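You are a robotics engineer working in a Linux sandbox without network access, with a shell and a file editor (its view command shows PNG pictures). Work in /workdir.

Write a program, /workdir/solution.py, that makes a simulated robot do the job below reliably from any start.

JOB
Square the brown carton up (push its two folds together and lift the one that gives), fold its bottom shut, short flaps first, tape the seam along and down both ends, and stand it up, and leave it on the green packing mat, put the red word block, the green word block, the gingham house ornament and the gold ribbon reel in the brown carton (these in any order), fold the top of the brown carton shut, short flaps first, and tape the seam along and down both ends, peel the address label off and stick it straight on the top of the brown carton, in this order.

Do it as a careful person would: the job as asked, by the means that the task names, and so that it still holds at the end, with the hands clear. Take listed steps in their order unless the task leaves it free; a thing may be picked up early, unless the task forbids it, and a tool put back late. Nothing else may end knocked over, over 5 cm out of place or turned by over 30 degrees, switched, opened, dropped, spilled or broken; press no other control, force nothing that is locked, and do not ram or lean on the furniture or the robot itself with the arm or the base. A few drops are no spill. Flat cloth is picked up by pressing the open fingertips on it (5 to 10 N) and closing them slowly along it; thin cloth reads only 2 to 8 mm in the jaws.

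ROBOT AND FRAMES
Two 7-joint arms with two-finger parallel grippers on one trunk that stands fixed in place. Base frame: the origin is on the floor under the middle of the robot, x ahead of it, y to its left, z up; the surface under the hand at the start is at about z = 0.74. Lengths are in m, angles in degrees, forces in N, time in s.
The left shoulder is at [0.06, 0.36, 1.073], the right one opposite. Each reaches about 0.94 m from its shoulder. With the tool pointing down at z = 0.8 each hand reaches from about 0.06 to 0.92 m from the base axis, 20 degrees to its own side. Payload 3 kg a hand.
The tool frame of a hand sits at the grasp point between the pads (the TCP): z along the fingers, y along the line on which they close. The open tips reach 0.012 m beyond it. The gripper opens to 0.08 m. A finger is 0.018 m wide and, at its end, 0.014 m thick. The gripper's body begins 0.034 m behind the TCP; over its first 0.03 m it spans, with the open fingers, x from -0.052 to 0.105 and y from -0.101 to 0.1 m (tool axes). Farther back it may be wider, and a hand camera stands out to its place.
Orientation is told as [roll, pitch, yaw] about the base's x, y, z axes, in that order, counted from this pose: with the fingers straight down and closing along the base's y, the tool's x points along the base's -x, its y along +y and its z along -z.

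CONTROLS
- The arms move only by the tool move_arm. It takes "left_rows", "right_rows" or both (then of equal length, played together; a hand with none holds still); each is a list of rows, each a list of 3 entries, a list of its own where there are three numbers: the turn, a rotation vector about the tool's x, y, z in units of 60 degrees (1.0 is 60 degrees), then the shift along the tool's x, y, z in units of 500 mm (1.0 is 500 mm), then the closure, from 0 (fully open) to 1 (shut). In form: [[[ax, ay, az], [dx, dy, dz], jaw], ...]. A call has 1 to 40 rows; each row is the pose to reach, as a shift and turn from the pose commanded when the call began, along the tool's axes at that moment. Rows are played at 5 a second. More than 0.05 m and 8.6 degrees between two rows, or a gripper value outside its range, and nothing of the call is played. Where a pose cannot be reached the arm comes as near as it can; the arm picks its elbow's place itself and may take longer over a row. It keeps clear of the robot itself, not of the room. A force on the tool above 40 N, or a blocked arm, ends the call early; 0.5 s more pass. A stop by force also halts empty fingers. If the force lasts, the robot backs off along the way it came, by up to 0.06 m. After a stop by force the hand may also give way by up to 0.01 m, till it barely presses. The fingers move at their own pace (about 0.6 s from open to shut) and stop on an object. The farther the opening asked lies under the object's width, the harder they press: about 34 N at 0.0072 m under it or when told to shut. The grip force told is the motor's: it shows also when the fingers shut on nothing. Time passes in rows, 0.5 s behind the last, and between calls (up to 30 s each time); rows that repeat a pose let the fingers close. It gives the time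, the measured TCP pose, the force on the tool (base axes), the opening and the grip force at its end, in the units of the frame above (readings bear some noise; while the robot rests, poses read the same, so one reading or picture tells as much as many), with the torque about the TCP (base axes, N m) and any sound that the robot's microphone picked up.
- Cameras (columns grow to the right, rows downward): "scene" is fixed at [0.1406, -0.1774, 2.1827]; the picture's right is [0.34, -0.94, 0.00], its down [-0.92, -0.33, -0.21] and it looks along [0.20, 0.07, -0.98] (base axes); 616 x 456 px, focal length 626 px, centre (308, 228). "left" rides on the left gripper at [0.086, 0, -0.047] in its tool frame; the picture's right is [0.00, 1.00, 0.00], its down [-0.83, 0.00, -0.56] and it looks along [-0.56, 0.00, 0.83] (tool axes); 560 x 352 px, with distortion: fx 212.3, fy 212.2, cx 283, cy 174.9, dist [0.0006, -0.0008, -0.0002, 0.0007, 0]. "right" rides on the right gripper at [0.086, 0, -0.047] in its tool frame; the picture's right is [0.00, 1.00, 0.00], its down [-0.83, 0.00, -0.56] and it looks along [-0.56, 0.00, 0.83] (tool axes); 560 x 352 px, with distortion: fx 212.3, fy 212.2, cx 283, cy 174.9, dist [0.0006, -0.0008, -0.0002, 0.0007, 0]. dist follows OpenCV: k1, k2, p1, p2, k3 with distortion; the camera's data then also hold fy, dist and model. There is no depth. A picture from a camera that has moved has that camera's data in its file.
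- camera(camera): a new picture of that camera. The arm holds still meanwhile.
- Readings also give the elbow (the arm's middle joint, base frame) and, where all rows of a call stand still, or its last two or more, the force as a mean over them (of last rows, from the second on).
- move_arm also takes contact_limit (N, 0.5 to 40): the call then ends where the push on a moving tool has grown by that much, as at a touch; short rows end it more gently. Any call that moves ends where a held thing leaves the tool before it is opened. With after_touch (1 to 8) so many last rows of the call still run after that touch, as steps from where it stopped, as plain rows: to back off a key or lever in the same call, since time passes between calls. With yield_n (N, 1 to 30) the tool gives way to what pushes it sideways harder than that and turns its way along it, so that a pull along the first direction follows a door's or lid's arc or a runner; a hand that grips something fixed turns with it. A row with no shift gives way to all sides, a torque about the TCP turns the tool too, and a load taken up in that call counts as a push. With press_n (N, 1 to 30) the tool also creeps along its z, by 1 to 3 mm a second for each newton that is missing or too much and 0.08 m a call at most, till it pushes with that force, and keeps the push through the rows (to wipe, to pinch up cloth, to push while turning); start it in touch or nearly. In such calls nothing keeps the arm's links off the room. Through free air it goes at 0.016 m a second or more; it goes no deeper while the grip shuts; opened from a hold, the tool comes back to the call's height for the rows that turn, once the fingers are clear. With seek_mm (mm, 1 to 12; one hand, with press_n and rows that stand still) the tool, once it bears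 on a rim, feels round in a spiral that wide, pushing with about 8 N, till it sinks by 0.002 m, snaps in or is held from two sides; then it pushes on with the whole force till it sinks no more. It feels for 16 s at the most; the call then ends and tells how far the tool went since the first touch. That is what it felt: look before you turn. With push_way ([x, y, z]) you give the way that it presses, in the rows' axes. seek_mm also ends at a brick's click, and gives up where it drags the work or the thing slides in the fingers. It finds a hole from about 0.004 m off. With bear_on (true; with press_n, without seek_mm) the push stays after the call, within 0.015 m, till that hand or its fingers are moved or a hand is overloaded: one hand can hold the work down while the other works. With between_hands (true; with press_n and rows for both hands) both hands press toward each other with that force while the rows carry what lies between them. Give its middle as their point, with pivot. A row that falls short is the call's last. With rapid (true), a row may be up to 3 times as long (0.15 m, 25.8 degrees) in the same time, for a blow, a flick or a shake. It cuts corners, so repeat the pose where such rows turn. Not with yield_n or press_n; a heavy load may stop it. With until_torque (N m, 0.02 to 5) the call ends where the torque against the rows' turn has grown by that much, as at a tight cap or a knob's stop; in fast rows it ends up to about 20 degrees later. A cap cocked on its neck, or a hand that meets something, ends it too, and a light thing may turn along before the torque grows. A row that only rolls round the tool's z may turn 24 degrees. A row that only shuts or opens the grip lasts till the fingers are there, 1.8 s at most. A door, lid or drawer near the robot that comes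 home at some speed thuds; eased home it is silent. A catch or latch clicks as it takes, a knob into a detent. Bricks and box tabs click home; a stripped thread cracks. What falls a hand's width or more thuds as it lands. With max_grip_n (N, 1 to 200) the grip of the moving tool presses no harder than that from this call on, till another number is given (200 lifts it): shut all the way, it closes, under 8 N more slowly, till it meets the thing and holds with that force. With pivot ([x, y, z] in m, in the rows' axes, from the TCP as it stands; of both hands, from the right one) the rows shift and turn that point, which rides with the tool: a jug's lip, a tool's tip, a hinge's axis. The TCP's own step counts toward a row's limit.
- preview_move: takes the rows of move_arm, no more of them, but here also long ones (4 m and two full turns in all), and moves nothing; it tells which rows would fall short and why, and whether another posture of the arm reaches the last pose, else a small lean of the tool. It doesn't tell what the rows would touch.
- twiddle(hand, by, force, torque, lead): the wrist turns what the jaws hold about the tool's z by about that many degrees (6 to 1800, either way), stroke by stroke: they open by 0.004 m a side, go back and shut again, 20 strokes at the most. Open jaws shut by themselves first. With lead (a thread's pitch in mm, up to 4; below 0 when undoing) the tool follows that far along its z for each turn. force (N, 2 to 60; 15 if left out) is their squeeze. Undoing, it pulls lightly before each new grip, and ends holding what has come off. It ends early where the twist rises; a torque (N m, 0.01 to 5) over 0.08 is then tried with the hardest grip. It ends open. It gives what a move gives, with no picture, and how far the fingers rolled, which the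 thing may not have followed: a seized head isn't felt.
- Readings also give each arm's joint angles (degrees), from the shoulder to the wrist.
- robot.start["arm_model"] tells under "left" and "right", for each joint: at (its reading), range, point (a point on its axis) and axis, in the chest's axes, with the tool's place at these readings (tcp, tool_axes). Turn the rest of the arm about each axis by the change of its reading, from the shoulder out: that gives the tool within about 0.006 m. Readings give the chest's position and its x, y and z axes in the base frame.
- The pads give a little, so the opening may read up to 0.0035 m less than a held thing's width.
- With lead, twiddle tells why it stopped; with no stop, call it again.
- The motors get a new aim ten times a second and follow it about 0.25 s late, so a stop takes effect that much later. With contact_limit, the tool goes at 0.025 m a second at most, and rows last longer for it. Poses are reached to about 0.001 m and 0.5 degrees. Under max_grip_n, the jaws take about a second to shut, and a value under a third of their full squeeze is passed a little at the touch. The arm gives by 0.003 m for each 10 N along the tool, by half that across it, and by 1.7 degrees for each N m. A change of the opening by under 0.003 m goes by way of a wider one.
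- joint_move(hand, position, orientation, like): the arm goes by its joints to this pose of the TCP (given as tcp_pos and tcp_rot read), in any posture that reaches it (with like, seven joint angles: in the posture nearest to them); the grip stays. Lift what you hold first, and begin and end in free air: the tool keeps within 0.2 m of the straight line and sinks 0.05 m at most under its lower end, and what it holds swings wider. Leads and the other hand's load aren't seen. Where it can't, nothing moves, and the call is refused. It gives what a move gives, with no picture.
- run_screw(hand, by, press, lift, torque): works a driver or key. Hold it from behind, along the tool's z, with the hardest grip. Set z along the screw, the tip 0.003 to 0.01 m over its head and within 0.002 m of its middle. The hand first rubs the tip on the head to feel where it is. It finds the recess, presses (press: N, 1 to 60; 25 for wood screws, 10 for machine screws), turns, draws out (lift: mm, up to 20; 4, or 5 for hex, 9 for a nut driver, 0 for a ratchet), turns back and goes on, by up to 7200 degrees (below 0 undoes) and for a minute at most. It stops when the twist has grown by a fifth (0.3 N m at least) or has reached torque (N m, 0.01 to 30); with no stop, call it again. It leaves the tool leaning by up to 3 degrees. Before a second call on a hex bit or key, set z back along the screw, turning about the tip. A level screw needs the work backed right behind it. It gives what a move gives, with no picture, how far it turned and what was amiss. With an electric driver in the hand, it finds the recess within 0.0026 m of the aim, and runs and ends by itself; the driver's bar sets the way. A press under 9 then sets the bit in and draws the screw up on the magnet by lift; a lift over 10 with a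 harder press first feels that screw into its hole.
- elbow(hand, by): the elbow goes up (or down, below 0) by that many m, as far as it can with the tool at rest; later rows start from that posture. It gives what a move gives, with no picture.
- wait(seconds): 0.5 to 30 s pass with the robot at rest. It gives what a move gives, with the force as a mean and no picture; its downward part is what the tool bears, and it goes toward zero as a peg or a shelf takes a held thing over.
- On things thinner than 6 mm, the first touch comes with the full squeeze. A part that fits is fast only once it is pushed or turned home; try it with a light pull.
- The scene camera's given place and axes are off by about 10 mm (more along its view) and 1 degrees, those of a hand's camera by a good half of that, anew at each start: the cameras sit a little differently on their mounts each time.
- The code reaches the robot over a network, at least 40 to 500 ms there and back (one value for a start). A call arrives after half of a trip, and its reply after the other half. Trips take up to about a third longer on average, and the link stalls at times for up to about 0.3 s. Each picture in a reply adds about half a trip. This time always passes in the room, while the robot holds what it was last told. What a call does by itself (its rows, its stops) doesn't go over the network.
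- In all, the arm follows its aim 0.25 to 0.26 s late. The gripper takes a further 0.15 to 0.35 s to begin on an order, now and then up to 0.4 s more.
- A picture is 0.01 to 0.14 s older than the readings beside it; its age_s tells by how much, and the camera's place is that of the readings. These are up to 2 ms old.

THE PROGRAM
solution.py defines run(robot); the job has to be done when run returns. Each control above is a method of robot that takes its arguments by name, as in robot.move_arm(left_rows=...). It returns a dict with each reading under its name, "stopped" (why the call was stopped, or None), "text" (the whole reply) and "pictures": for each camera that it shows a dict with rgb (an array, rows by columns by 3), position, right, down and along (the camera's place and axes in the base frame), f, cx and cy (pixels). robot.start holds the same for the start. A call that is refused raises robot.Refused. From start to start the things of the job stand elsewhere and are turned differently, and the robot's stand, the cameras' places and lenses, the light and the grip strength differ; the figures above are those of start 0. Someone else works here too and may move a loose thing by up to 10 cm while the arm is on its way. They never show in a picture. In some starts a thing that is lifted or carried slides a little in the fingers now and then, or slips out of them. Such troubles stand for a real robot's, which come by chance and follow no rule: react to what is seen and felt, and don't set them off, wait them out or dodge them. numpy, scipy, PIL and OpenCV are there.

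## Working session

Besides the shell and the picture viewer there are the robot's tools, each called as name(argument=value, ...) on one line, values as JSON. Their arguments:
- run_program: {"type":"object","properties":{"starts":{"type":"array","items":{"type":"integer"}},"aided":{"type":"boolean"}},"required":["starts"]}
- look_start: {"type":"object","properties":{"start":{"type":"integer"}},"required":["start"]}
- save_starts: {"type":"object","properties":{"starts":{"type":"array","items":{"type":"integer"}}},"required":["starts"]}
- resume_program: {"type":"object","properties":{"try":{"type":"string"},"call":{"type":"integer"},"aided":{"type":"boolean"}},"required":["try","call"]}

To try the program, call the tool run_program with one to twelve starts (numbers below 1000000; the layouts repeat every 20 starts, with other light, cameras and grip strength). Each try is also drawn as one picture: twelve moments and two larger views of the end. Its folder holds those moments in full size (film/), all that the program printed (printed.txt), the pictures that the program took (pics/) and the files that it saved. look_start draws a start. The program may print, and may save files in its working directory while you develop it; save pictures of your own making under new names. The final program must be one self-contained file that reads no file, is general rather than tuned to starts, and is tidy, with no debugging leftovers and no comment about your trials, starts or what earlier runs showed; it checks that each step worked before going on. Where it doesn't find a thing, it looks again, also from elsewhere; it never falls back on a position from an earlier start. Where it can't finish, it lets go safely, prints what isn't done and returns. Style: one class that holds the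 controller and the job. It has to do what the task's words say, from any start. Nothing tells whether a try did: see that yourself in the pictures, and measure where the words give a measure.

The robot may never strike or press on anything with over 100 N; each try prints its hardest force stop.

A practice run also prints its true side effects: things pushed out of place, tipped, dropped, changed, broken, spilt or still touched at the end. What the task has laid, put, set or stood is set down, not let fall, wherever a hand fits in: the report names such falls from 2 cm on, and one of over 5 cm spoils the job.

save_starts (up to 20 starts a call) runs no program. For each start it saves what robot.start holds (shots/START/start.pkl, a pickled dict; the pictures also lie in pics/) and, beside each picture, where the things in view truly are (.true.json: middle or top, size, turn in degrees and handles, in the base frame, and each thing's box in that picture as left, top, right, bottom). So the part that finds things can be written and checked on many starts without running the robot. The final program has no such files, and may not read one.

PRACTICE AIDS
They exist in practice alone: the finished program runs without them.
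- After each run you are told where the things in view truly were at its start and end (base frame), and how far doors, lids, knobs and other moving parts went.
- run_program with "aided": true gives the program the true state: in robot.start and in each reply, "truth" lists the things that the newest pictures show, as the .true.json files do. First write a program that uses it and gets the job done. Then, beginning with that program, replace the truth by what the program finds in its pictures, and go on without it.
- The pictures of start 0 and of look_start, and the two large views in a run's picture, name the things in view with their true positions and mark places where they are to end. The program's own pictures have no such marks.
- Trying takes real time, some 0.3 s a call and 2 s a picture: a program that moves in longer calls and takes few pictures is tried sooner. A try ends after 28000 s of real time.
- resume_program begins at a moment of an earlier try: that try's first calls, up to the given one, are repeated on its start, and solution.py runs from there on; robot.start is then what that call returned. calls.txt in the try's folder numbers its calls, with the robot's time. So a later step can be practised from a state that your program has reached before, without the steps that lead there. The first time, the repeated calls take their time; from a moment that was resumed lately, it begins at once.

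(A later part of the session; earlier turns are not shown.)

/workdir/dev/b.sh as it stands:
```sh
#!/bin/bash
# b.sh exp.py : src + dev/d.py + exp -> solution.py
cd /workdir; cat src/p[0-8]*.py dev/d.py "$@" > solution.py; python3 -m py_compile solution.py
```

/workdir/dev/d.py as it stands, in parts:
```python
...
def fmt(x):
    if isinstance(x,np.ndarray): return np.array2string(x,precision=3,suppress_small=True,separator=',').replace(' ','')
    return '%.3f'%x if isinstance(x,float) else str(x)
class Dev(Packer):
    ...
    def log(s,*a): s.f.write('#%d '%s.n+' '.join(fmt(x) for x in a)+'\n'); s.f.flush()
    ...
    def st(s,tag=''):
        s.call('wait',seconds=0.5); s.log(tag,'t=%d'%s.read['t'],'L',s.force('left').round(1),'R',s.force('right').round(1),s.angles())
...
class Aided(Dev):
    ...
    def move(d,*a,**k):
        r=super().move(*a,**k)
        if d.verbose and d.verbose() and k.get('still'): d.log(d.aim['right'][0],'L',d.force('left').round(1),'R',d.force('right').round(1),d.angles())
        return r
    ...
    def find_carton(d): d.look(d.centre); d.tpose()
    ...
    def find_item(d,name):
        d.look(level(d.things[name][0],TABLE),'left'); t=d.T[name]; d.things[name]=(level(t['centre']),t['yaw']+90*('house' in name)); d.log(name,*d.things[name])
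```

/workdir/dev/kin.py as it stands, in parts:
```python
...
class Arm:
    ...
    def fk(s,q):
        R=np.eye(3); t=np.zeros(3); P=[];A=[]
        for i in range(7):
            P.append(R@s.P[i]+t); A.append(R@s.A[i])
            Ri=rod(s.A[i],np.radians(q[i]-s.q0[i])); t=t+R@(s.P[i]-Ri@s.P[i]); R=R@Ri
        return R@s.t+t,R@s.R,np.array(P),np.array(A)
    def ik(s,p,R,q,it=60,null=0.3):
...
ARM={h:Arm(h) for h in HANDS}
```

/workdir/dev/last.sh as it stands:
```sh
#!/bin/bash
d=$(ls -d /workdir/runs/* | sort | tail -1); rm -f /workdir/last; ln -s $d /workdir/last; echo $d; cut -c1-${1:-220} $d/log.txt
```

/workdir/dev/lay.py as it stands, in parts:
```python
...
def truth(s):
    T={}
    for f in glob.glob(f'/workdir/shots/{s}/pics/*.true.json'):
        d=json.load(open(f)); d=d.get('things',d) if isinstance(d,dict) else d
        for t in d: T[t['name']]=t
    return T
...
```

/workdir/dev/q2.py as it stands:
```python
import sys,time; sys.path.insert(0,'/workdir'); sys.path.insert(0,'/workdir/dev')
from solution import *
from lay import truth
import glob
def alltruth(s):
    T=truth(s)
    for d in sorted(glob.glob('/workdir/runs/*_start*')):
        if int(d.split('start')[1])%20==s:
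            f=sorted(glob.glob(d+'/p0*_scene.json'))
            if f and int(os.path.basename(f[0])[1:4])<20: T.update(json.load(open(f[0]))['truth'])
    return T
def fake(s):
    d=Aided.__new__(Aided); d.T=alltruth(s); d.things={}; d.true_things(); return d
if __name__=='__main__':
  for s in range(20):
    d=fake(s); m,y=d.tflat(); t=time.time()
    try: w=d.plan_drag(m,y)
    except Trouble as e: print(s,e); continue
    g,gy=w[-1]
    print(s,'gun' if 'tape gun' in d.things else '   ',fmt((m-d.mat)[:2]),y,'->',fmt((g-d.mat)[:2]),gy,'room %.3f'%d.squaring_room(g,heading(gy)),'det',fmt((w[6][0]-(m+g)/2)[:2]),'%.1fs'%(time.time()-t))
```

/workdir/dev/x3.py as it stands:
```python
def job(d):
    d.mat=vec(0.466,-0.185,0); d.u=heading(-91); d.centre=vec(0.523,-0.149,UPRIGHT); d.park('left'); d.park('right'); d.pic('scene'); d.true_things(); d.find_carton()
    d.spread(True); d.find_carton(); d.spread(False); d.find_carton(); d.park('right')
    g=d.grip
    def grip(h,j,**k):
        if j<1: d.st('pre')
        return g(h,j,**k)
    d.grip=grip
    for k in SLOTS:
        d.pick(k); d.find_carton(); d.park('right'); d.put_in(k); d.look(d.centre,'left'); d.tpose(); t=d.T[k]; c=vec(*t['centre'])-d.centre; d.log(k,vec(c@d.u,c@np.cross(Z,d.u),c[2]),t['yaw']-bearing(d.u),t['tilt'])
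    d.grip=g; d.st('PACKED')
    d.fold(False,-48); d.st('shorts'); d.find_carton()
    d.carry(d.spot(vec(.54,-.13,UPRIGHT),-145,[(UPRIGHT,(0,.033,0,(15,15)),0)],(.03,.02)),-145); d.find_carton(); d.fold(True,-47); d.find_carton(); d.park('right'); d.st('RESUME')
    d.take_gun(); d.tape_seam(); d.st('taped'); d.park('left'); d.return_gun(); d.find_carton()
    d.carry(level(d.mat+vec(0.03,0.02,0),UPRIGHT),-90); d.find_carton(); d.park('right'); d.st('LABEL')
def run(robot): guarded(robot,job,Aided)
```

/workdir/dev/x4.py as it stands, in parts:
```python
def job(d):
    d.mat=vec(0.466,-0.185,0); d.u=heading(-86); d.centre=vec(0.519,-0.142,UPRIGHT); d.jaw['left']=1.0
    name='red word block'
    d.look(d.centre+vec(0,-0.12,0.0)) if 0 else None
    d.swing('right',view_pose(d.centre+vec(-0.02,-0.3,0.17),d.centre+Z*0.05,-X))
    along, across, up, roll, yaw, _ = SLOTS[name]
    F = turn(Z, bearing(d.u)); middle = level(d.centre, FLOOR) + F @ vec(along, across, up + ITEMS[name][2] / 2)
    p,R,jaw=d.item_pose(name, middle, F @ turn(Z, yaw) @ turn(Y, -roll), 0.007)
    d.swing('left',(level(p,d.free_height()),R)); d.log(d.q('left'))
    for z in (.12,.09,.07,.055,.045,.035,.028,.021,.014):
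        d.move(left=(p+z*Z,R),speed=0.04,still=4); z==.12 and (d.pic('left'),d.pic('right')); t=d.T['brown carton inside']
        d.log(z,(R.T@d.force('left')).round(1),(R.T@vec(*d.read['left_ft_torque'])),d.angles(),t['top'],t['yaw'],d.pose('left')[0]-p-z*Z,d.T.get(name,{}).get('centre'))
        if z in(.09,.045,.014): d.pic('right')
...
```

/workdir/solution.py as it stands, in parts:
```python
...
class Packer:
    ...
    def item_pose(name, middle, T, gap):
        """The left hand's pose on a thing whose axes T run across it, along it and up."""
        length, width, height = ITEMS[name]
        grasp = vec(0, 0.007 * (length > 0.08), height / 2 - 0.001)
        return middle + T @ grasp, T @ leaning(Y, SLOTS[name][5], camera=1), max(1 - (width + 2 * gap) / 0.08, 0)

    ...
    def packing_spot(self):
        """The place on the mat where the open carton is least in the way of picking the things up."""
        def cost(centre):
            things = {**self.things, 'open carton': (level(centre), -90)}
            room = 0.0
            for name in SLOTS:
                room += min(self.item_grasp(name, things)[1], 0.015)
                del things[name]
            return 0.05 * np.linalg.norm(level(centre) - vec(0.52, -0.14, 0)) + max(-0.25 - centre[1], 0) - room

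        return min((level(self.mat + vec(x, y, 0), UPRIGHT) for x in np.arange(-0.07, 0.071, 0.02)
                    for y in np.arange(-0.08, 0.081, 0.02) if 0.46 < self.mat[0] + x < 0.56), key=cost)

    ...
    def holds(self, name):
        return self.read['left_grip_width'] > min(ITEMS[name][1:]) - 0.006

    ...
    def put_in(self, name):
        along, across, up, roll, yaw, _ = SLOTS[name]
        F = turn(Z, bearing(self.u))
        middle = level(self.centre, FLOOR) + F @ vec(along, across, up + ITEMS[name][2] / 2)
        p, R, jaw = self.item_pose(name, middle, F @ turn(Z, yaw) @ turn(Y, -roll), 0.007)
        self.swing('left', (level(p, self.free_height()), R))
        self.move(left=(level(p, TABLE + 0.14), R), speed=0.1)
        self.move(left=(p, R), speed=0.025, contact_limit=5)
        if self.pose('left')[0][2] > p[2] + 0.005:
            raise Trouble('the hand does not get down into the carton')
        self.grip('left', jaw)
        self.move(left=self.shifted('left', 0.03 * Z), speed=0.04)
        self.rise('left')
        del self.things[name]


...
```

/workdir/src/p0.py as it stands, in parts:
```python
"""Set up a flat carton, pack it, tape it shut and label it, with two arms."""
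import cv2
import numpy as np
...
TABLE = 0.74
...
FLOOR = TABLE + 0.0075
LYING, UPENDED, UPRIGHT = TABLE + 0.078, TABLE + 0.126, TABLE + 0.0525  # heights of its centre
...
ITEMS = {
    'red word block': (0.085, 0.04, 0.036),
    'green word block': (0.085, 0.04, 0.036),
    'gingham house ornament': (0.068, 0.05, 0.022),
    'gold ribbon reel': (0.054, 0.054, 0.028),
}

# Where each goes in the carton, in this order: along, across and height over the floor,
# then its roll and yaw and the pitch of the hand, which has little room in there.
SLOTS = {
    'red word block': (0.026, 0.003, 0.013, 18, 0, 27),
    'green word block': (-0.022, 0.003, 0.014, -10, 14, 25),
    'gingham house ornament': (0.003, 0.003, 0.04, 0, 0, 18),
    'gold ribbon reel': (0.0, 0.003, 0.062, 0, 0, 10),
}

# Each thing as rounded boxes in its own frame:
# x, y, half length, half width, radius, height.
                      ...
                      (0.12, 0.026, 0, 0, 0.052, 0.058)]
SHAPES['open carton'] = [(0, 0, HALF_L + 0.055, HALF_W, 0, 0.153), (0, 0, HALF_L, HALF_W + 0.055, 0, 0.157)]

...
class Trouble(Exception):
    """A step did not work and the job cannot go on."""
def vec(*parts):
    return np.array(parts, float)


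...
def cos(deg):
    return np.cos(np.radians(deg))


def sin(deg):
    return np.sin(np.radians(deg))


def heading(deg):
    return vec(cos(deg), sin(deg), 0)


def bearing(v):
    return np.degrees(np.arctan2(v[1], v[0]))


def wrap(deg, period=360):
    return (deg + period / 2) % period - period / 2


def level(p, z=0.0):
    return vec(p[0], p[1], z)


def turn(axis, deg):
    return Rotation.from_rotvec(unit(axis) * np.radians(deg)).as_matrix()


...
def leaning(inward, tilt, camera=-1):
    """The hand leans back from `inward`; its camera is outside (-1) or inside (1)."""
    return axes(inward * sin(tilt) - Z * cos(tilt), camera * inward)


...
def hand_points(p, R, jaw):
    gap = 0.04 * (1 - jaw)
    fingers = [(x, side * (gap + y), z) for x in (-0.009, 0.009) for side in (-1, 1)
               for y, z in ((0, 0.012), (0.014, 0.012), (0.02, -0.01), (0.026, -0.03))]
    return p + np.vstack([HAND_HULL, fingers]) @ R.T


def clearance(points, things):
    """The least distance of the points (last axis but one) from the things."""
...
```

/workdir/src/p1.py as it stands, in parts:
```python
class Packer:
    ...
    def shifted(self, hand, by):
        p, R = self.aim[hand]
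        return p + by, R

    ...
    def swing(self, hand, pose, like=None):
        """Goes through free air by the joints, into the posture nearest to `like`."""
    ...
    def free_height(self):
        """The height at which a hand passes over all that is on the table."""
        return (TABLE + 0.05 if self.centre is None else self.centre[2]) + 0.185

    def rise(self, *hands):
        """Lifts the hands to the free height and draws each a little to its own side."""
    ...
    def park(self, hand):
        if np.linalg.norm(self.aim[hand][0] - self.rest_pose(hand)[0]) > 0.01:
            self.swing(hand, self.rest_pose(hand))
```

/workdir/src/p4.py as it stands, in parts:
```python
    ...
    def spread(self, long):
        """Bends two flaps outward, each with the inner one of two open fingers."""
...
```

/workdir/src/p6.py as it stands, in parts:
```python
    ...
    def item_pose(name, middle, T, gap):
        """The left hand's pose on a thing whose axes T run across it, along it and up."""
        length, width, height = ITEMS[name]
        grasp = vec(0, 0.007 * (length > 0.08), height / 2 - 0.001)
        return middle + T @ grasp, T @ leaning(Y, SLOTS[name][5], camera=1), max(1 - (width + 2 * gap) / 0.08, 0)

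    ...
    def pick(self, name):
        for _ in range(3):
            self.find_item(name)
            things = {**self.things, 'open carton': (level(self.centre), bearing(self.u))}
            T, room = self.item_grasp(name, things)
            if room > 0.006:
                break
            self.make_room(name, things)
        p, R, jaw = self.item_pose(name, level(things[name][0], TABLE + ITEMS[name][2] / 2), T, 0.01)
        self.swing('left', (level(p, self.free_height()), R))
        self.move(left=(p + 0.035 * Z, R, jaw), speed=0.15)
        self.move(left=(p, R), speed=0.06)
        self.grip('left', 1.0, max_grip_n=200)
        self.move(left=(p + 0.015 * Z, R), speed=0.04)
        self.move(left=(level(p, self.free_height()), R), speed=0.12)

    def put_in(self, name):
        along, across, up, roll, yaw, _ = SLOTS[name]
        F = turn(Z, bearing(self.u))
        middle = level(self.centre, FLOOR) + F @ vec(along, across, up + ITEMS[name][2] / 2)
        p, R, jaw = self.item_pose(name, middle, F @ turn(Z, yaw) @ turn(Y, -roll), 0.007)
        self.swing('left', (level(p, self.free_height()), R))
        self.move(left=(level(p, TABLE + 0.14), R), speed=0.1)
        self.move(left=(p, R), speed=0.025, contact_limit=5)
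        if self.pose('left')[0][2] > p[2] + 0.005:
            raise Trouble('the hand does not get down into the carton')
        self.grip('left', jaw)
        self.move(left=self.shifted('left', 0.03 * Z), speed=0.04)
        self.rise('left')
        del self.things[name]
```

resume_program(try="047_start0", call=361, aided=true)

```text
start 0: the program ran to its end; ended at 808 s after 16 calls; force stops 0; side effects: order joy is still touched; order back top is still touched; picture: runs/049_start0/film.png
truly, at the start (base frame, m): green packing mat top [0.466, -0.185, 0.74], turned -90.0 degrees; red word block middle [0.48, 0.197, 0.758], turned 6.0 degrees; brown carton inside top [0.416, -0.161, 0.818], turned -80.0 degrees; green word block middle [0.363, 0.28, 0.758], turned -130.0 degrees; gingham house ornament middle [0.381, 0.039, 0.751], turned -166.0 degrees; gold ribbon reel middle [0.38, 0.152, 0.754], turned 53.0 degrees; address label middle [0.611, 0.14, 0.815], turned -110.0 degrees; label feeder middle [0.647, 0.127, 0.777], turned -110.0 degrees; brown carton back top flap middle [0.574, -0.286, 0.751], turned to 0.0 degrees (shut 90.0, open 0.0); brown carton back wall middle [0.486, -0.301, 0.751], turned to 178.0 degrees (shut 90.0, open 0.0); red tape gun middle [0.491, -0.519, 0.769], turned 24.0 degrees; brown carton back bottom flap middle [0.399, -0.316, 0.751], turned to 0.0 degrees (shut 90.0, open 0.0); brown carton front top flap middle [0.548, -0.138, 0.742], turned to 0.0 degrees (shut 90.0, open 0.0); carton leaflet middle [0.868, -0.276, 0.873], turned -83.0 degrees; brown carton left top flap middle [0.538, -0.104, 0.748], turned to 0.0 degrees (shut 90.0, open 0.0); brown carton left wall middle [0.454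, -0.119, 0.748], turned to 2.0 degrees (shut 90.0, open 0.0)
truly, at the end (base frame, m): brown carton middle [0.601, -0.151, 0.792], turned -91.0 degrees; red word block middle [0.525, -0.168, 0.792], turned -176.0 degrees; address label middle [0.611, 0.14, 0.815], turned -110.0 degrees; brown carton front bottom flap middle [0.563, -0.15, 0.742], turned to 90.3 degrees (shut 90.0, open 0.0); brown carton back bottom flap middle [0.486, -0.149, 0.742], turned to 90.1 degrees (shut 90.0, open 0.0); brown carton back wall middle [0.447, -0.148, 0.792], turned to 90.2 degrees (shut 90.0, open 0.0); brown carton right bottom flap middle [0.523, -0.223, 0.746], turned to 90.0 degrees (shut 90.0, open 0.0); brown carton right wall middle [0.522, -0.261, 0.792], turned to 89.8 degrees (shut 90.0, open 0.0); brown carton left bottom flap middle [0.526, -0.076, 0.746], turned to 90.0 degrees (shut 90.0, open 0.0); brown carton front top flap middle [0.629, -0.151, 0.869], turned to -46.9 degrees (shut 90.0, open 0.0); brown carton left wall middle [0.526, -0.037, 0.792], turned to 89.8 degrees (shut 90.0, open 0.0); brown carton back top flap middle [0.413, -0.147, 0.859], turned to -64.5 degrees (shut 90.0, open 0.0); brown carton right top flap middle [0.521, -0.29, 0.864], turned to -49.0 degrees (shut 90.0, open 0.0); brown carton left top flap middle [0.527, -0.009, 0.865], turned to -48.0 degrees (shut 90.0, open 0.0); red tape gun middle [0.494, -0.518, 0.769], turned 24.0 degrees; label feeder middle [0.647, 0.127, 0.777], turned -110.0 degrees
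truly, parts that move: brown carton back top flap turns from 90 (shut) to 0 (open) degrees: 0 at the start, -64.5 to 0 on the way, -64.5 at the end; brown carton back wall turns from 90 (shut) to 0 (open) degrees: 178 at the start, 90.2 to 178 on the way, 90.2 at the end; brown carton back bottom flap turns from 90 (shut) to 0 (open) degrees: 0 at the start, 0 to 90.1 on the way, 90.1 at the end; brown carton front top flap turns from 90 (shut) to 0 (open) degrees: 0 at the start, -47 to 0 on the way, -46.9 at the end; brown carton left top flap turns from 90 (shut) to 0 (open) degrees: 0 at the start, -48.1 to 0 on the way, -48 at the end; brown carton left wall turns from 90 (shut) to 0 (open) degrees: 2 at the start, 2 to 89.8 on the way, 89.8 at the end; brown carton right top flap turns from 90 (shut) to 0 (open) degrees: -49.1 at the start, -49.1 to -49 on the way, -49 at the end; brown carton right wall turns from 90 (shut) to 0 (open) degrees: 89.8 at the start, 89.8 to 89.8 on the way, 89.8 at the end
```

```bash
cd /workdir; dev/last.sh 260; dev/m 3 1.1 $(cd last; ls p0*png)
```

```text
/workdir/runs/049_start0
#2 [56,23,-9,112,-28,17,-98]
#5 0.120 [0.1,-0.3,0.7] [-0.015,0.028,0.003] bbf=90 btf=-47 bw=90 fbf=90 ftf=-47 ltf=-48 rbf=90 rtf=-49 rw=89 [0.519, -0.142, 0.748] -86.000 [-0.,-0.001,0.001] [0.525, -0.169, 0.899]
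#6 0.090 [-0.3,0.2,0.5] [0.022,0.004,0.001] bbf=90 btf=-47 bw=90 fbf=90 ftf=-47 lw=89 rbf=90 rtf=-49 rw=89 [0.519, -0.142, 0.748] -86.000 [0.,-0.,0.] [0.526, -0.168, 0.868]
#8 0.070 [-0.1,-0.4,0.7] [-0.004,0.013,0.027] bbf=90 btf=-47 bw=90 fbf=90 ftf=-47 lw=89 rbf=90 rtf=-49 rw=89 [0.519, -0.142, 0.748] -86.000 [-0.001,0.002,0.] [0.525, -0.166, 0.849]
#9 0.055 [-0.1,-0.2,0.6] [-0.024,0.005,0.001] bbf=90 btf=-47 bw=90 fbf=90 ftf=-47 lbf=90 rbf=90 rtf=-49 rw=89 [0.519, -0.142, 0.748] -86.000 [-0.001,0.001,0.] [0.524, -0.167, 0.833]
#10 0.045 [-0.4,-0.,0.5] [-0.011,-0.002,0.041] bbf=90 btf=-47 bw=90 fbf=90 ftf=-47 lbf=90 rbf=90 rtf=-49 rw=89 [0.519, -0.142, 0.748] -86.000 [-0.,-0.001,0.] [0.525, -0.169, 0.823]
#12 0.035 [-0.3,0.1,0.7] [-0.019,0.003,0.015] bbf=90 btf=-47 bw=90 fbf=90 ftf=-47 lbf=90 rbf=90 rtf=-49 rw=89 [0.519, -0.142, 0.748] -86.000 [0.001,-0.001,-0.] [0.526, -0.168, 0.813]
#13 0.028 [-0.4,-0.2,0.7] [0.008,-0.027,-0.053] bbf=90 btf=-53 bw=90 fbf=90 ftf=-47 lbf=90 rbf=90 rtf=-49 rw=89 [0.523, -0.144, 0.748] -87.000 [0.001,-0.002,-0.001] [0.526, -0.169, 0.805]
#14 0.021 [-0.5,0.,0.4] [0.026,0.002,0.014] bbf=90 btf=-58 bw=90 fbf=90 ftf=-47 lbf=90 lw=89 rbf=90 rw=89 [0.526, -0.146, 0.748] -88.000 [0.001,-0.001,-0.] [0.526, -0.169, 0.799]
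#15  ! the left forearm leant on something, up to 5 N
#15 0.014 [1.8,0.2,-0.6] [0.045,-0.17,-0.039] bbf=90 btf=-63 bw=90 fbf=90 ftf=-46 lbf=90 lw=89 rbf=90 rw=89 [0.525, -0.148, 0.748] -91.000 [-0.,-0.,-0.] [0.525, -0.168, 0.792]
#16 END t=806
```

View /workdir/view/a.png

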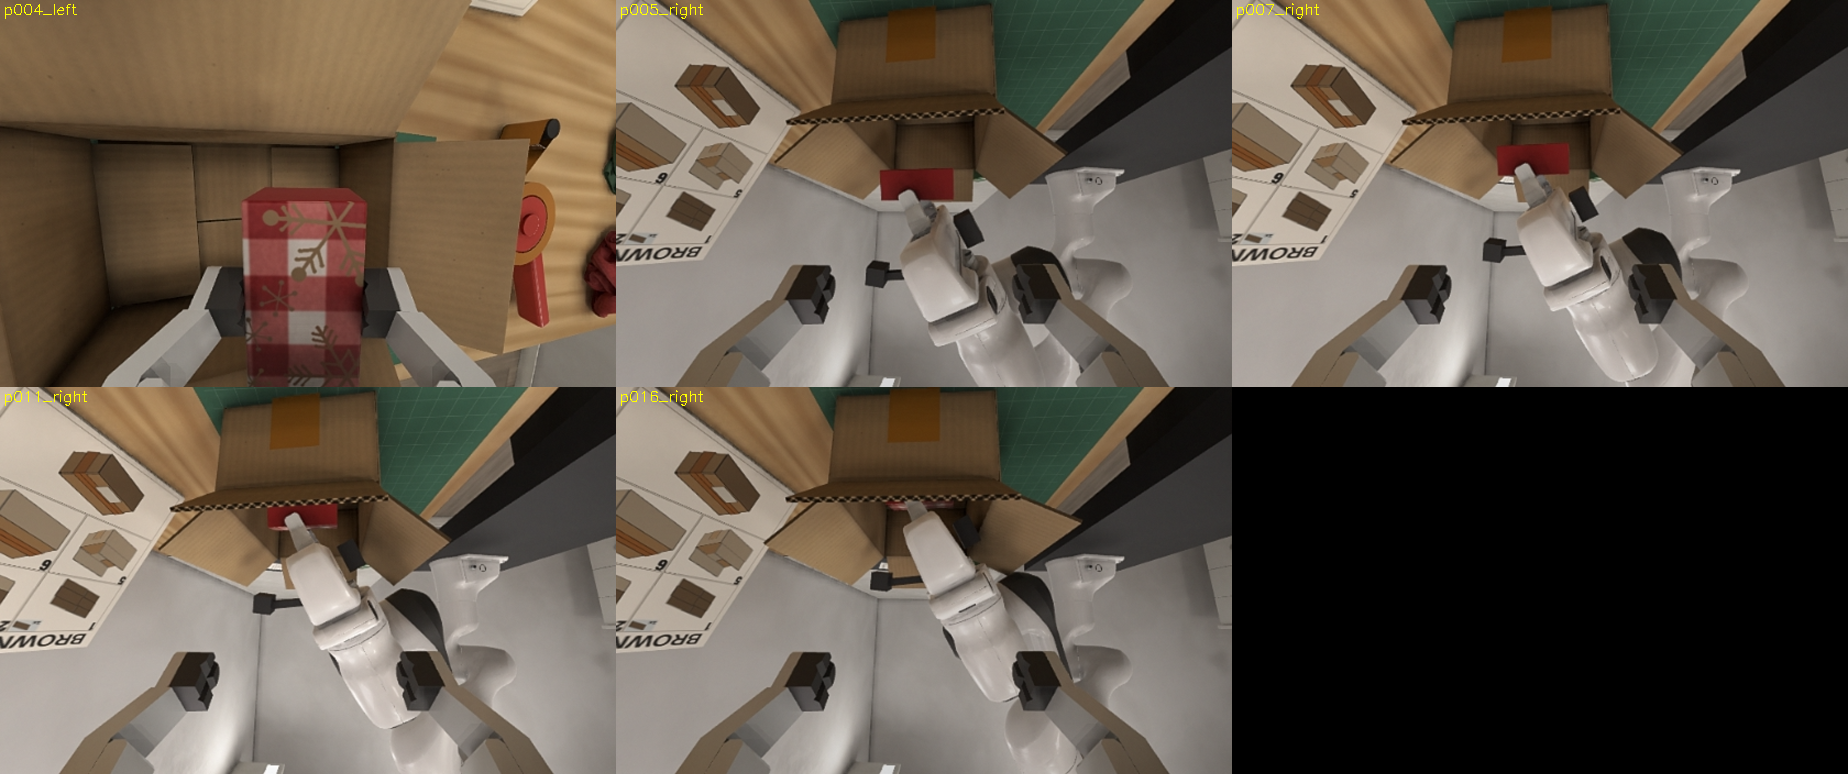

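```bash
cd /workdir/dev && cat > s3.py <<'E'
from mock import *
A=kin.ARM['left']
def flaps(C,yaw):
    F=turn(Z,yaw); P=[]
    for s in(-1,1):
        for r in(.03,.05,.074):
            P+=[(a,s*(.0765+r*sin(47)),.051+r*cos(47)) for a in np.linspace(-.11,.11,15)]+[(s*(.111+r*sin(48)),b,.047+r*cos(48)) for b in np.linspace(-.073,.073,11)]
    return C+np.array(P)@F.T
def wd(q,FP):
    t,R,P,Ax=A.fk(q); f=P[4]-Ax[4]*np.sign(Ax[4]@(P[4]-P[3]))*0.25
    L=np.vstack([a+K*(b-a) for a,b in((f,P[4]),(P[4]-.04*Ax[5],P[4]+.04*Ax[5]))])
    return np.linalg.norm(L[:,None]-FP[None],axis=-1).min()
def pose(C,yaw,slot,facing=0):
    along,across,up,roll,y,pitch=slot; F=turn(Z,yaw+facing); T=F@turn(Z,y)@turn(Y,-roll)
    return level(C,FLOOR)+F@vec(along,across,up+.018)+T@vec(0,.007,.017),T@leaning(Y,pitch,1)
C=vec(.519,-.142,UPRIGHT); p,R=pose(C,-86,SLOTS['red word block'])
print('contact',wd(A.ik(p+.034*Z,R,[61,40,-17,109,-35,3,-87],null=0)[0],flaps(C,-86)))
S={'R18':(0.026,0.003,0.013,18,0,27),'L10':(-0.022,0.003,0.014,-10,14,25),'L18':(-0.026,0.003,0.013,-18,0,27),'R10':(0.022,0.003,0.014,10,-14,25)}
for C in (vec(.519,-.142,UPRIGHT),vec(.516,-.235,UPRIGHT),vec(.48,-.2,UPRIGHT)):
  for yaw,fc in((-90,0),(-75,0),(-60,0),(-90,180),(-75,180),(-60,180)):
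    o=[]
    for k,s in S.items():
        p,R=pose(C,yaw,s,fc); r=[]
        for j3 in(-50,-15,20,55):
            q,err,m,P=A.ik(p,R,[55-j3*.6,40,j3,100,0,40,-90+fc*.9],null=0,it=80)
            r.append('%d'%(wd(q,flaps(C,yaw))*1000) if err<.002 else '--')
        o.append(k+' '+'/'.join(r))
    print(fmt(C[:2]),yaw,fc,*o)
E
OMP_NUM_THREADS=1 python3 s3.py
```

```text
contact 0.06980500796482161
[0.519,-0.142] -90 0 R18 30/28/36/62 L10 72/78/86/93 L18 64/71/78/85 R10 44/43/51/66
[0.519,-0.142] -75 0 R18 28/36/61/70 L10 79/86/95/103 L18 70/77/86/93 R10 45/52/71/77
[0.519,-0.142] -60 0 R18 38/57/68/77 L10 87/95/105/113 L18 77/85/94/102 R10 55/70/78/84
[0.519,-0.142] -90 180 R18 146/139/132/125 L10 120/111/102/93 L18 111/102/92/83 R10 162/154/145/137
[0.519,-0.142] -75 180 R18 133/126/118/110 L10 109/101/92/84 L18 101/93/82/74 R10 148/140/131/122
[0.519,-0.142] -60 180 R18 122/114/105/97 L10 100/92/84/78 L18 93/84/74/66 R10 135/127/117/108
[0.516,-0.235] -90 0 R18 29/28/35/49 L10 73/78/84/89 L18 65/70/75/79 R10 43/44/50/59
[0.516,-0.235] -75 0 R18 28/38/56/65 L10 81/86/93/98 L18 71/76/82/87 R10 47/54/68/75
[0.516,-0.235] -60 0 R18 43/58/66/71 L10 91/97/103/108 L18 80/85/90/95 R10 60/73/77/80
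[0.516,-0.235] -90 180 R18 --/--/--/-- L10 107/101/95/90 L18 97/91/84/79 R10 --/--/--/--
[0.516,-0.235] -75 180 R18 --/--/--/-- L10 97/92/86/81 L18 88/82/75/70 R10 --/--/--/--
[0.516,-0.235] -60 180 R18 --/--/--/-- L10 89/84/79/75 L18 80/74/67/64 R10 120/115/110/105
[0.48,-0.2] -90 0 R18 29/28/44/64 L10 74/81/88/95 L18 66/72/80/86 R10 44/45/56/70
[0.48,-0.2] -75 0 R18 29/43/64/70 L10 82/89/97/105 L18 73/79/88/94 R10 48/58/74/78
[0.48,-0.2] -60 0 R18 45/64/70/78 L10 91/99/108/116 L18 81/88/97/104 R10 62/75/79/85
[0.48,-0.2] -90 180 R18 138/133/126/121 L10 113/105/96/89 L18 104/96/86/79 R10 155/148/139/132
[0.48,-0.2] -75 180 R18 126/119/112/105 L10 103/96/87/81 L18 95/87/77/70 R10 141/133/124/117
[0.48,-0.2] -60 180 R18 114/107/99/92 L10 94/87/80/75 L18 86/79/69/64 R10 128/120/111/103
```

```bash
cd /workdir && python3 - <<'E'
s=open('src/p0.py').read()
a=s.index("# Where each goes"); b=s.index("# Each thing as rounded")
s=s[:a]+'''# Where each goes in the carton, in this order. The hand has little room in there, and comes
# with its camera away from the robot (0) or toward it (180). Seen from that side: along, across,
# height over the floor, the thing's roll and yaw, and the hand's pitch.
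SLOTS = {
    'red word block': (180, -0.027, 0.003, 0.013, -18, 0, 28),
    'green word block': (0, -0.022, 0.003, 0.014, -10, 14, 24),
    'gingham house ornament': (0, 0.003, 0.003, 0.04, 0, 0, 16),
    'gold ribbon reel': (0, 0.0, 0.003, 0.062, 0, 0, 8),
}

'''+s[b:]
open('src/p0.py','w').write(s)
s=open('src/p6.py').read()
s=s.replace("SLOTS[name][5]","SLOTS[name][-1]").replace("along, across, up, roll, yaw, _ = SLOTS[name]\n        F = turn(Z, bearing(self.u))","facing, along, across, up, roll, yaw, _ = SLOTS[name]\n        F = turn(Z, bearing(self.u) + facing)")
s=s.replace("""        self.swing('left', (level(p, self.free_height()), R))
        self.move(left=(level(p, TABLE + 0.14), R)""","""        self.swing('left', (level(p, self.free_height()), R), [45, 30, 15, 100, 0, 40, facing - 110])
        self.move(left=(level(p, TABLE + 0.14), R)""")
open('src/p6.py','w').write(s)
s=open('dev/x3.py').read()
s=s.replace("d.spread(True); d.find_carton(); d.spread(False); d.find_carton(); d.park('right')","d.park('right')").replace("heading(-91)","heading(-86)").replace("if j<1: d.st('pre')","if j<1: d.st('pre'); d.log(d.q('left'))")
open('dev/x3.py','w').write(s)
E
dev/b.sh dev/x3.py
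```

```text
(no output)
```

resume_program(try="047_start0", call=349, aided=true)

```text
start 0: the program ran to its end; ended at 875 s after 60 calls; force stops 1, the hardest at 40 N; side effects: none; picture: runs/050_start0/film.png
truly, at the start (base frame, m): green packing mat top [0.466, -0.185, 0.74], turned -90.0 degrees; red word block middle [0.48, 0.197, 0.758], turned 6.0 degrees; brown carton inside top [0.416, -0.161, 0.818], turned -80.0 degrees; green word block middle [0.363, 0.28, 0.758], turned -130.0 degrees; gingham house ornament middle [0.381, 0.039, 0.751], turned -166.0 degrees; gold ribbon reel middle [0.38, 0.152, 0.754], turned 53.0 degrees; address label middle [0.611, 0.14, 0.815], turned -110.0 degrees; label feeder middle [0.647, 0.127, 0.777], turned -110.0 degrees; brown carton back top flap middle [0.574, -0.286, 0.751], turned to 0.0 degrees (shut 90.0, open 0.0); brown carton back wall middle [0.486, -0.301, 0.751], turned to 178.0 degrees (shut 90.0, open 0.0); red tape gun middle [0.491, -0.519, 0.769], turned 24.0 degrees; brown carton back bottom flap middle [0.399, -0.316, 0.751], turned to 0.0 degrees (shut 90.0, open 0.0); brown carton front top flap middle [0.548, -0.138, 0.742], turned to 0.0 degrees (shut 90.0, open 0.0); carton leaflet middle [0.868, -0.276, 0.873], turned -83.0 degrees; brown carton left top flap middle [0.538, -0.104, 0.748], turned to 0.0 degrees (shut 90.0, open 0.0); brown carton left wall middle [0.454, -0.119, 0.748], turned to 2.0 degrees (shut 90.0, open 0.0)
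truly, at the end (base frame, m): brown carton middle [0.598, -0.144, 0.792], turned -86.0 degrees; red word block middle [0.519, -0.18, 0.765], turned 5.0 degrees; brown carton inside top [0.522, -0.149, 0.748], turned -86.0 degrees; green word block middle [0.52, -0.121, 0.765], turned -164.0 degrees; gingham house ornament middle [0.381, 0.041, 0.751], turned -167.0 degrees; gold ribbon reel middle [0.38, 0.152, 0.754], turned 53.0 degrees; address label middle [0.611, 0.14, 0.815], turned -110.0 degrees; brown carton left wall middle [0.514, -0.038, 0.792], turned to 89.8 degrees (shut 90.0, open 0.0); brown carton left top flap middle [0.511, -0.009, 0.865], turned to -48.1 degrees (shut 90.0, open 0.0); brown carton left bottom flap middle [0.516, -0.076, 0.746], turned to 90.0 degrees (shut 90.0, open 0.0); brown carton back wall middle [0.445, -0.155, 0.792], turned to 90.2 degrees (shut 90.0, open 0.0); brown carton back bottom flap middle [0.483, -0.152, 0.742], turned to 90.1 degrees (shut 90.0, open 0.0); brown carton back top flap middle [0.417, -0.157, 0.869], turned to -47.0 degrees (shut 90.0, open 0.0); brown carton front bottom flap middle [0.56, -0.146, 0.742], turned to 90.3 degrees (shut 90.0, open 0.0); label feeder middle [0.647, 0.127, 0.777], turned -110.0 degrees; brown carton right bottom flap middle [0.527, -0.223, 0.746], turned to 90.0 degrees (shut 90.0, open 0.0)
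truly, parts that move: brown carton back top flap turns from 90 (shut) to 0 (open) degrees: 0 at the start, -83.9 to 0.7 on the way, -47 at the end; brown carton back wall turns from 90 (shut) to 0 (open) degrees: 178 at the start, 90.2 to 178 on the way, 90.2 at the end; brown carton back bottom flap turns from 90 (shut) to 0 (open) degrees: 0 at the start, 0 to 90.2 on the way, 90.1 at the end; brown carton front top flap turns from 90 (shut) to 0 (open) degrees: 0 at the start, -83.9 to 0.8 on the way, -47 at the end; brown carton left top flap turns from 90 (shut) to 0 (open) degrees: 0 at the start, -85.7 to 1.3 on the way, -48.1 at the end; brown carton left wall turns from 90 (shut) to 0 (open) degrees: 2 at the start, 2 to 89.8 on the way, 89.8 at the end; brown carton right top flap turns from 90 (shut) to 0 (open) degrees: 0.9 at the start, -87.2 to 0.9 on the way, -49 at the end; brown carton right wall turns from 90 (shut) to 0 (open) degrees: 89.8 at the start, 89.8 to 89.8 on the way, 89.8 at the end
```

```bash
cd /workdir; dev/last.sh 200 | grep -v rip; ls last | grep png | tr '\n' ' '
```

```text
/workdir/runs/050_start0
#4 true [0.519,-0.142,0.792] -85.996 off [-3.863,7.132,0.] spread 1.5 btf=-47 bw=90 fbf=90 ftf=-47 ltf=-48 lw=89 rtf=-49 rw=89
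#7 red word block [0.48,0.197,0.] 6.000
#16 true [0.519,-0.142,0.792] -85.996 off [-0.275,-0.263,0.] spread 1.5 bbf=90 btf=-47 bw=90 ftf=-47 ltf=-48 lw=89 rtf=-49 rw=89
#21 pre t=796 L [0.2,0.4,-0.6] R [0.1,0.,-0.] bbf=90 btf=-47 bw=90 fbf=90 lbf=90 lw=89 rbf=90 rw=89
#21 [20,56,29,84,10,54,33]
#26 true [0.519,-0.142,0.792] -85.996 off [0.,0.,0.] spread 1.5 bbf=90 btf=-47 bw=90 ftf=-47 ltf=-48 lw=89 rtf=-49 rw=89
#26 red word block [0.03,-0.005,-0.027] 89.996 9
#28 green word block [0.363,0.28,0.] -130.000
#37 true [0.519,-0.142,0.792] -85.996 off [0.,0.,0.] spread 1.5 bbf=90 btf=-47 bw=90 ftf=-47 ltf=-48 lw=89 rtf=-49 rw=89
#42 pre t=841 L [-0.,0.,0.4] R [0.2,-0.2,-0.2] bbf=90 bw=90 fbf=90 ftf=-47 lbf=90 lw=89 rbf=90 rw=89
#42 [53,44,-3,96,-35,46,-88]
#47 true [0.522,-0.15,0.792] -85.996 off [2.8,-7.4,0.] spread 0.9 bbf=90 btf=-47 bw=90 ftf=-47 ltf=-48 lw=89 rtf=-49 rw=89
#47 green word block [-0.029,0.,-0.027] -78.004 6
#49 gingham house ornament [0.381,0.039,0.] -76.000
#56 gingham house ornament [0.38,0.039,0.] -76.000
#60  ! stopped in row 4 (left hand): the force on the tool passed its limit at 40 N (the readings are from after the stop); the commanded pose is now the measured one
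#60 EXC Trouble('a move was stopped: stopped in row 4 (left hand): the force on the tool passed its limit at 40 N (the readings are from after the stop); the commanded pose is now the measured one') [
#60 END t=875
film.png p002_scene.png p004_right.png p007_left.png p016_right.png p026_left.png p028_left.png p037_right.png p047_left.png p049_left.png p056_left.png 
```

```bash
cd /workdir && tail -14 last/calls.txt; python3 - <<'E'
import json
for l in open('/workdir/last/truth.jsonl'):
    d=json.loads(l)
    if d['n']>=49:
        print(d['n'],[(t['centre'],t['yaw'],t['tilt']) for t in d['truth'] if 'house' in t['name']])
E
dev/m 3 1 p047_left.png p056_left.png $(cd last; ls film/* | tail -2)
```

```text
396 851.9 s camera
397 854.7 s joint_move
398 855.1 s camera
399 857.0 s joint_move
400 859.5 s move_arm
401 861.2 s move_arm
402 863.0 s move_arm
403 865.2 s move_arm
404 867.1 s joint_move
405 867.4 s camera
406 869.3 s joint_move
407 871.8 s move_arm
408 873.6 s move_arm
409 875.0 s move_arm
49 [([0.381, 0.039, 0.751], -166.0, 0)]
50 [([0.381, 0.039, 0.751], -166.0, 0)]
51 [([0.381, 0.039, 0.751], -166.0, 0)]
52 [([0.38, 0.039, 0.751], -166.0, 0)]
53 [([0.38, 0.039, 0.751], -166.0, 0)]
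54 [([0.38, 0.039, 0.751], -166.0, 0)]
55 [([0.38, 0.039, 0.751], -166.0, 0)]
56 [([0.38, 0.039, 0.751], -166.0, 0)]
57 [([0.38, 0.039, 0.751], -166.0, 0)]
58 [([0.38, 0.039, 0.751], -166.0, 0)]
59 [([0.38, 0.04, 0.751], -166.0, 0)]
60 [([0.381, 0.041, 0.751], -167.0, 0)]
```

View /workdir/view/a.png

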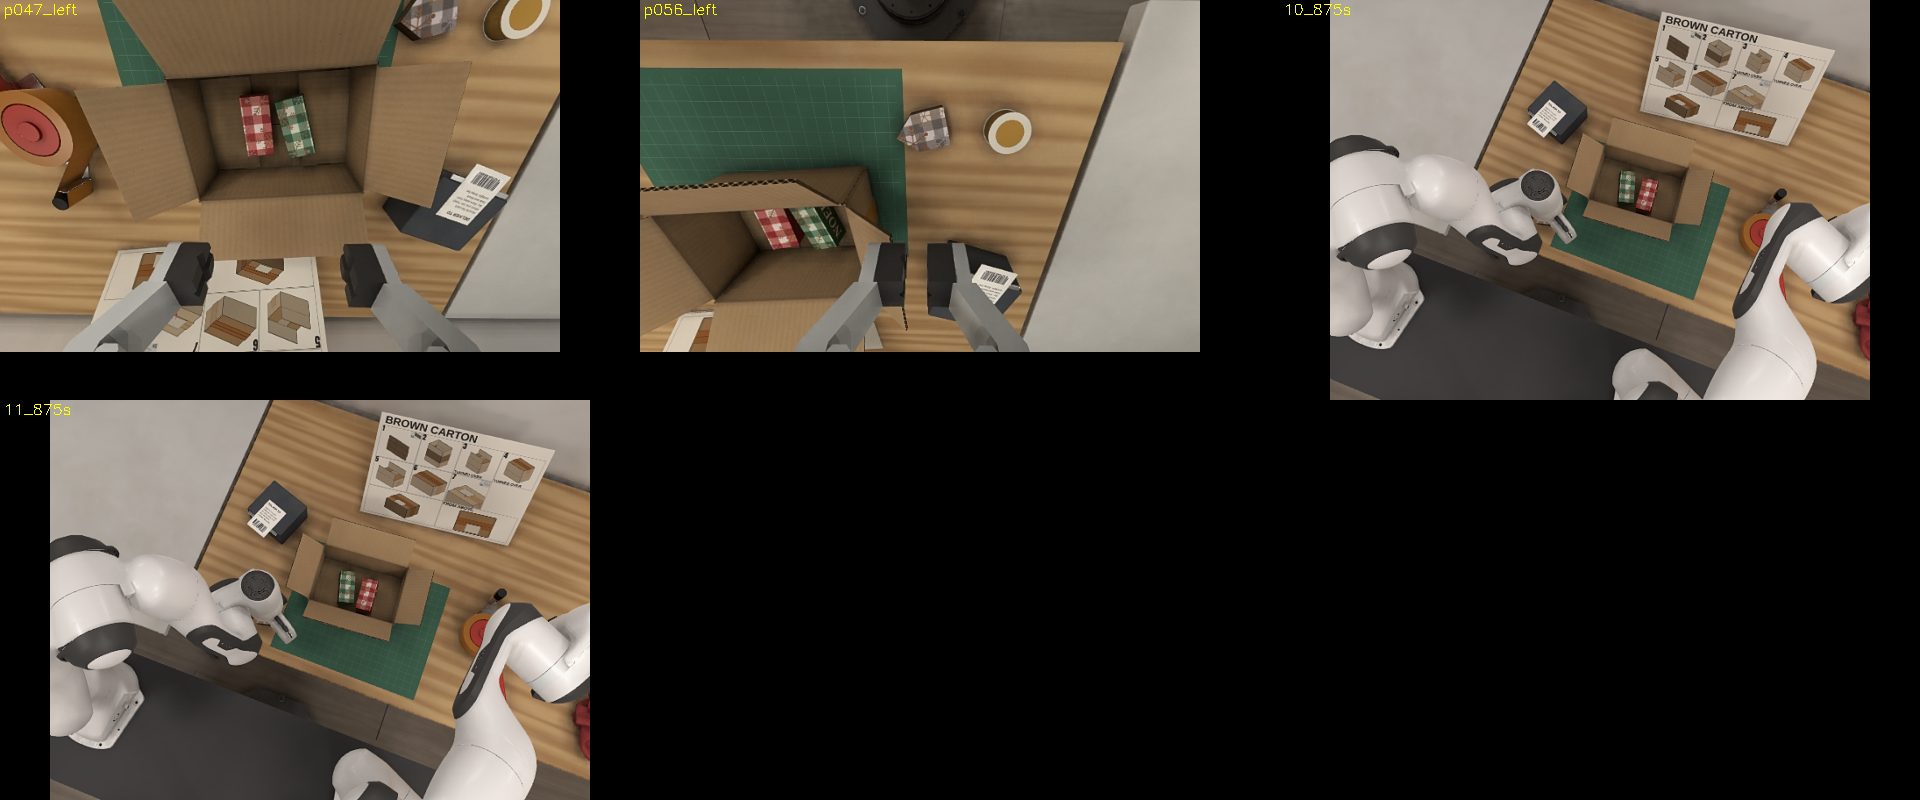

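```bash
cd /workdir; cat > src/p6.py <<'E'

    # --------------------------------------------------------------- packing

    @staticmethod
    def item_pose(name, middle, T, gap, pitch=None):
        """The left hand's pose on a thing whose axes T run across it, along it and up."""
        length, width, height = ITEMS[name]
        grasp = vec(0, 0.007 * (length > 0.08), height / 2 - 0.001)
        R = T @ leaning(Y, SLOTS[name][-1] if pitch is None else pitch, camera=1)
        return middle + T @ grasp, R, max(1 - (width + 2 * gap) / 0.08, 0)

    @staticmethod
    def strain(p, R):
        """What it costs the left arm to reach a pose near its limits, counted as lost room."""
        wrist = level(p - 0.21 * R[:, 2] - vec(0.06, 0.36, 0))
        twist = abs(wrap(bearing(R[:, 0]) - bearing(wrist) + 225))
        return 0.00002 * twist + 0.002 * max(twist - 150, 0) + 0.3 * max(0.25 - np.linalg.norm(wrist), 0)

    def item_grasp(self, name, things, loose=False):
        """The best pose for picking a thing up among the others, and the hand's room in it.

        A loose grasp may be askew, and serves only to move the thing to a better place.
        """
        place, yaw = things[name]
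        middle = level(place, TABLE + ITEMS[name][2] / 2)
        skews = range(0, 180, 20) if 'reel' in name else [0, -30, 30] + [90] * ('house' in name) if loose else [0]
        ways = [(pitch, roll) for pitch in (0, 15, 30) for roll in (0, -8, 8)] if loose else [(None, 0)]
        options = []
        for skew, side, (pitch, roll) in itertools.product(skews, (-90, 90), ways):
            pose = self.item_pose(name, middle, turn(Z, yaw + side + skew) @ turn(Y, roll), 0.01 + 0.01 * loose, pitch)
            room = clearance(hand_points(*pose), {other: things[other] for other in things if other != name})
            cost = self.strain(*pose[:2]) - min(room, 0.012) + loose * (0.003 * (skew != 0) + 0.0004 * abs(roll))
            options.append((cost, pose, room))
        return min(options, key=lambda option: option[0])[1:]

    def packing_spot(self):
        """The place on the mat where the open carton is least in the way of picking the things up."""
        def cost(centre):
            things = {**self.things, 'open carton': (level(centre), -90)}
            room = 0.0
            for name in SLOTS:
                room += min(self.item_grasp(name, things)[1], 0.015)
                del things[name]
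            return 0.05 * np.linalg.norm(level(centre) - vec(0.52, -0.14, 0)) + max(-0.25 - centre[1], 0) - room

        return min((level(self.mat + vec(x, y, 0), UPRIGHT) for x in np.arange(-0.07, 0.071, 0.02)
                    for y in np.arange(-0.08, 0.081, 0.02) if 0.46 < self.mat[0] + x < 0.53), key=cost)

    def holds(self, name):
        return self.read['left_grip_width'] > min(ITEMS[name][1], 0.036) - 0.006

    def lift(self, name, pose):
        """Picks a thing up from the table with the left hand; tells whether the hand has it."""
        p, R, jaw = pose
        self.swing('left', (level(p, self.free_height()), R))
        self.move(left=(p + 0.035 * Z, R, jaw), speed=0.15)
        if not self.move(left=(p, R), contact_limit=5)['stopped']:
            self.grip('left', 1.0, max_grip_n=200)
            if not self.holds(name):
                self.grip('left', jaw)
        self.move(left=self.shifted('left', 0.015 * Z), speed=0.04)
        self.move(left=(level(p, self.free_height()), R), speed=0.12)
        return self.jaw['left'] == 1.0 and self.holds(name)

    def set_down(self, pose, like=None):
        """Lowers what the left hand holds and lets it go, unless something is in the way."""
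        p, R, jaw = pose
        self.swing('left', (level(p, self.free_height()), R), like)
        self.move(left=(p + 0.045 * Z, R), speed=0.1)
        self.move(left=(p, R), contact_limit=5)
        there = self.pose('left')[0][2] < p[2] + 0.006
        if there:
            self.grip('left', jaw)
        self.move(left=self.shifted('left', 0.03 * Z), speed=0.04)
        self.rise('left')
        return there

    def make_room(self, name, things):
        """Moves a thing to a place where the hand can take it as the carton needs."""
        (p, R, jaw), _ = self.item_grasp(name, things, loose=True)
        place, yaw = things[name]
        others = {other: things[other] for other in things if other != name}
        options = []
        for x, y, angle in itertools.product(np.arange(-0.11, 0.1, 0.03), np.arange(0.22, 0.41, 0.03), range(-90, 91, 45)):
            goal, T = self.mat + vec(x, y, 0), turn(Z, angle)
            pose = goal + T @ (p - place) + 0.001 * Z, T @ R, jaw
            rooms = [clearance(hand_points(*pose), others), clearance(level(goal, TABLE)[None], others) - 0.05]
            regrasp, room = self.item_grasp(name, {**things, name: (goal, yaw + angle)})
            cost = self.strain(*pose[:2]) + self.strain(*regrasp[:2]) + 0.02 * np.linalg.norm(goal - place)
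            options.append((cost - 2 * min(*rooms, 0.015) - min(room, 0.03), pose, (goal, yaw + angle)))
        _, pose, thing = min(options, key=lambda option: option[0])
        if self.lift(name, (p, R, jaw)):
            if not self.set_down(pose) and not self.set_down((p, R, jaw)):
                raise Trouble('the %s cannot be set down' % name)
            self.things[name] = thing

    def pick(self, name):
        for attempt in range(6):
            self.find_item(name)
            things = {**self.things, 'open carton': (level(self.centre), bearing(self.u))}
            pose, room = self.item_grasp(name, things)
            if room < 0.006 and attempt < 3:
                self.make_room(name, things)
            elif self.lift(name, pose):
                return
        raise Trouble('the %s cannot be picked up' % name)

    def put_in(self, name):
        facing, along, across, up, roll, yaw, _ = SLOTS[name]
        F = turn(Z, bearing(self.u) + facing)
        middle = level(self.centre, FLOOR) + F @ vec(along, across, up + ITEMS[name][2] / 2)
        pose = self.item_pose(name, middle, F @ turn(Z, yaw) @ turn(Y, -roll), 0.007)
        if not self.set_down(pose, [45, 30, 15, 100, 0, 40, facing - 110]):
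            raise Trouble('the hand does not get down into the carton')
        del self.things[name]
E
sed -i 's/^import cv2$/import itertools\n\nimport cv2/' src/p0.py
python3 - <<'E'
s=open('dev/x3.py').read()
s=s.replace("    for k in SLOTS:\n","    for k in list(SLOTS)[:2]: d.things.pop(k,0)\n    for k in list(SLOTS)[2:]:\n")
open('dev/x3.py','w').write(s)
E
dev/b.sh dev/x3.py
```

```text
(no output)
```

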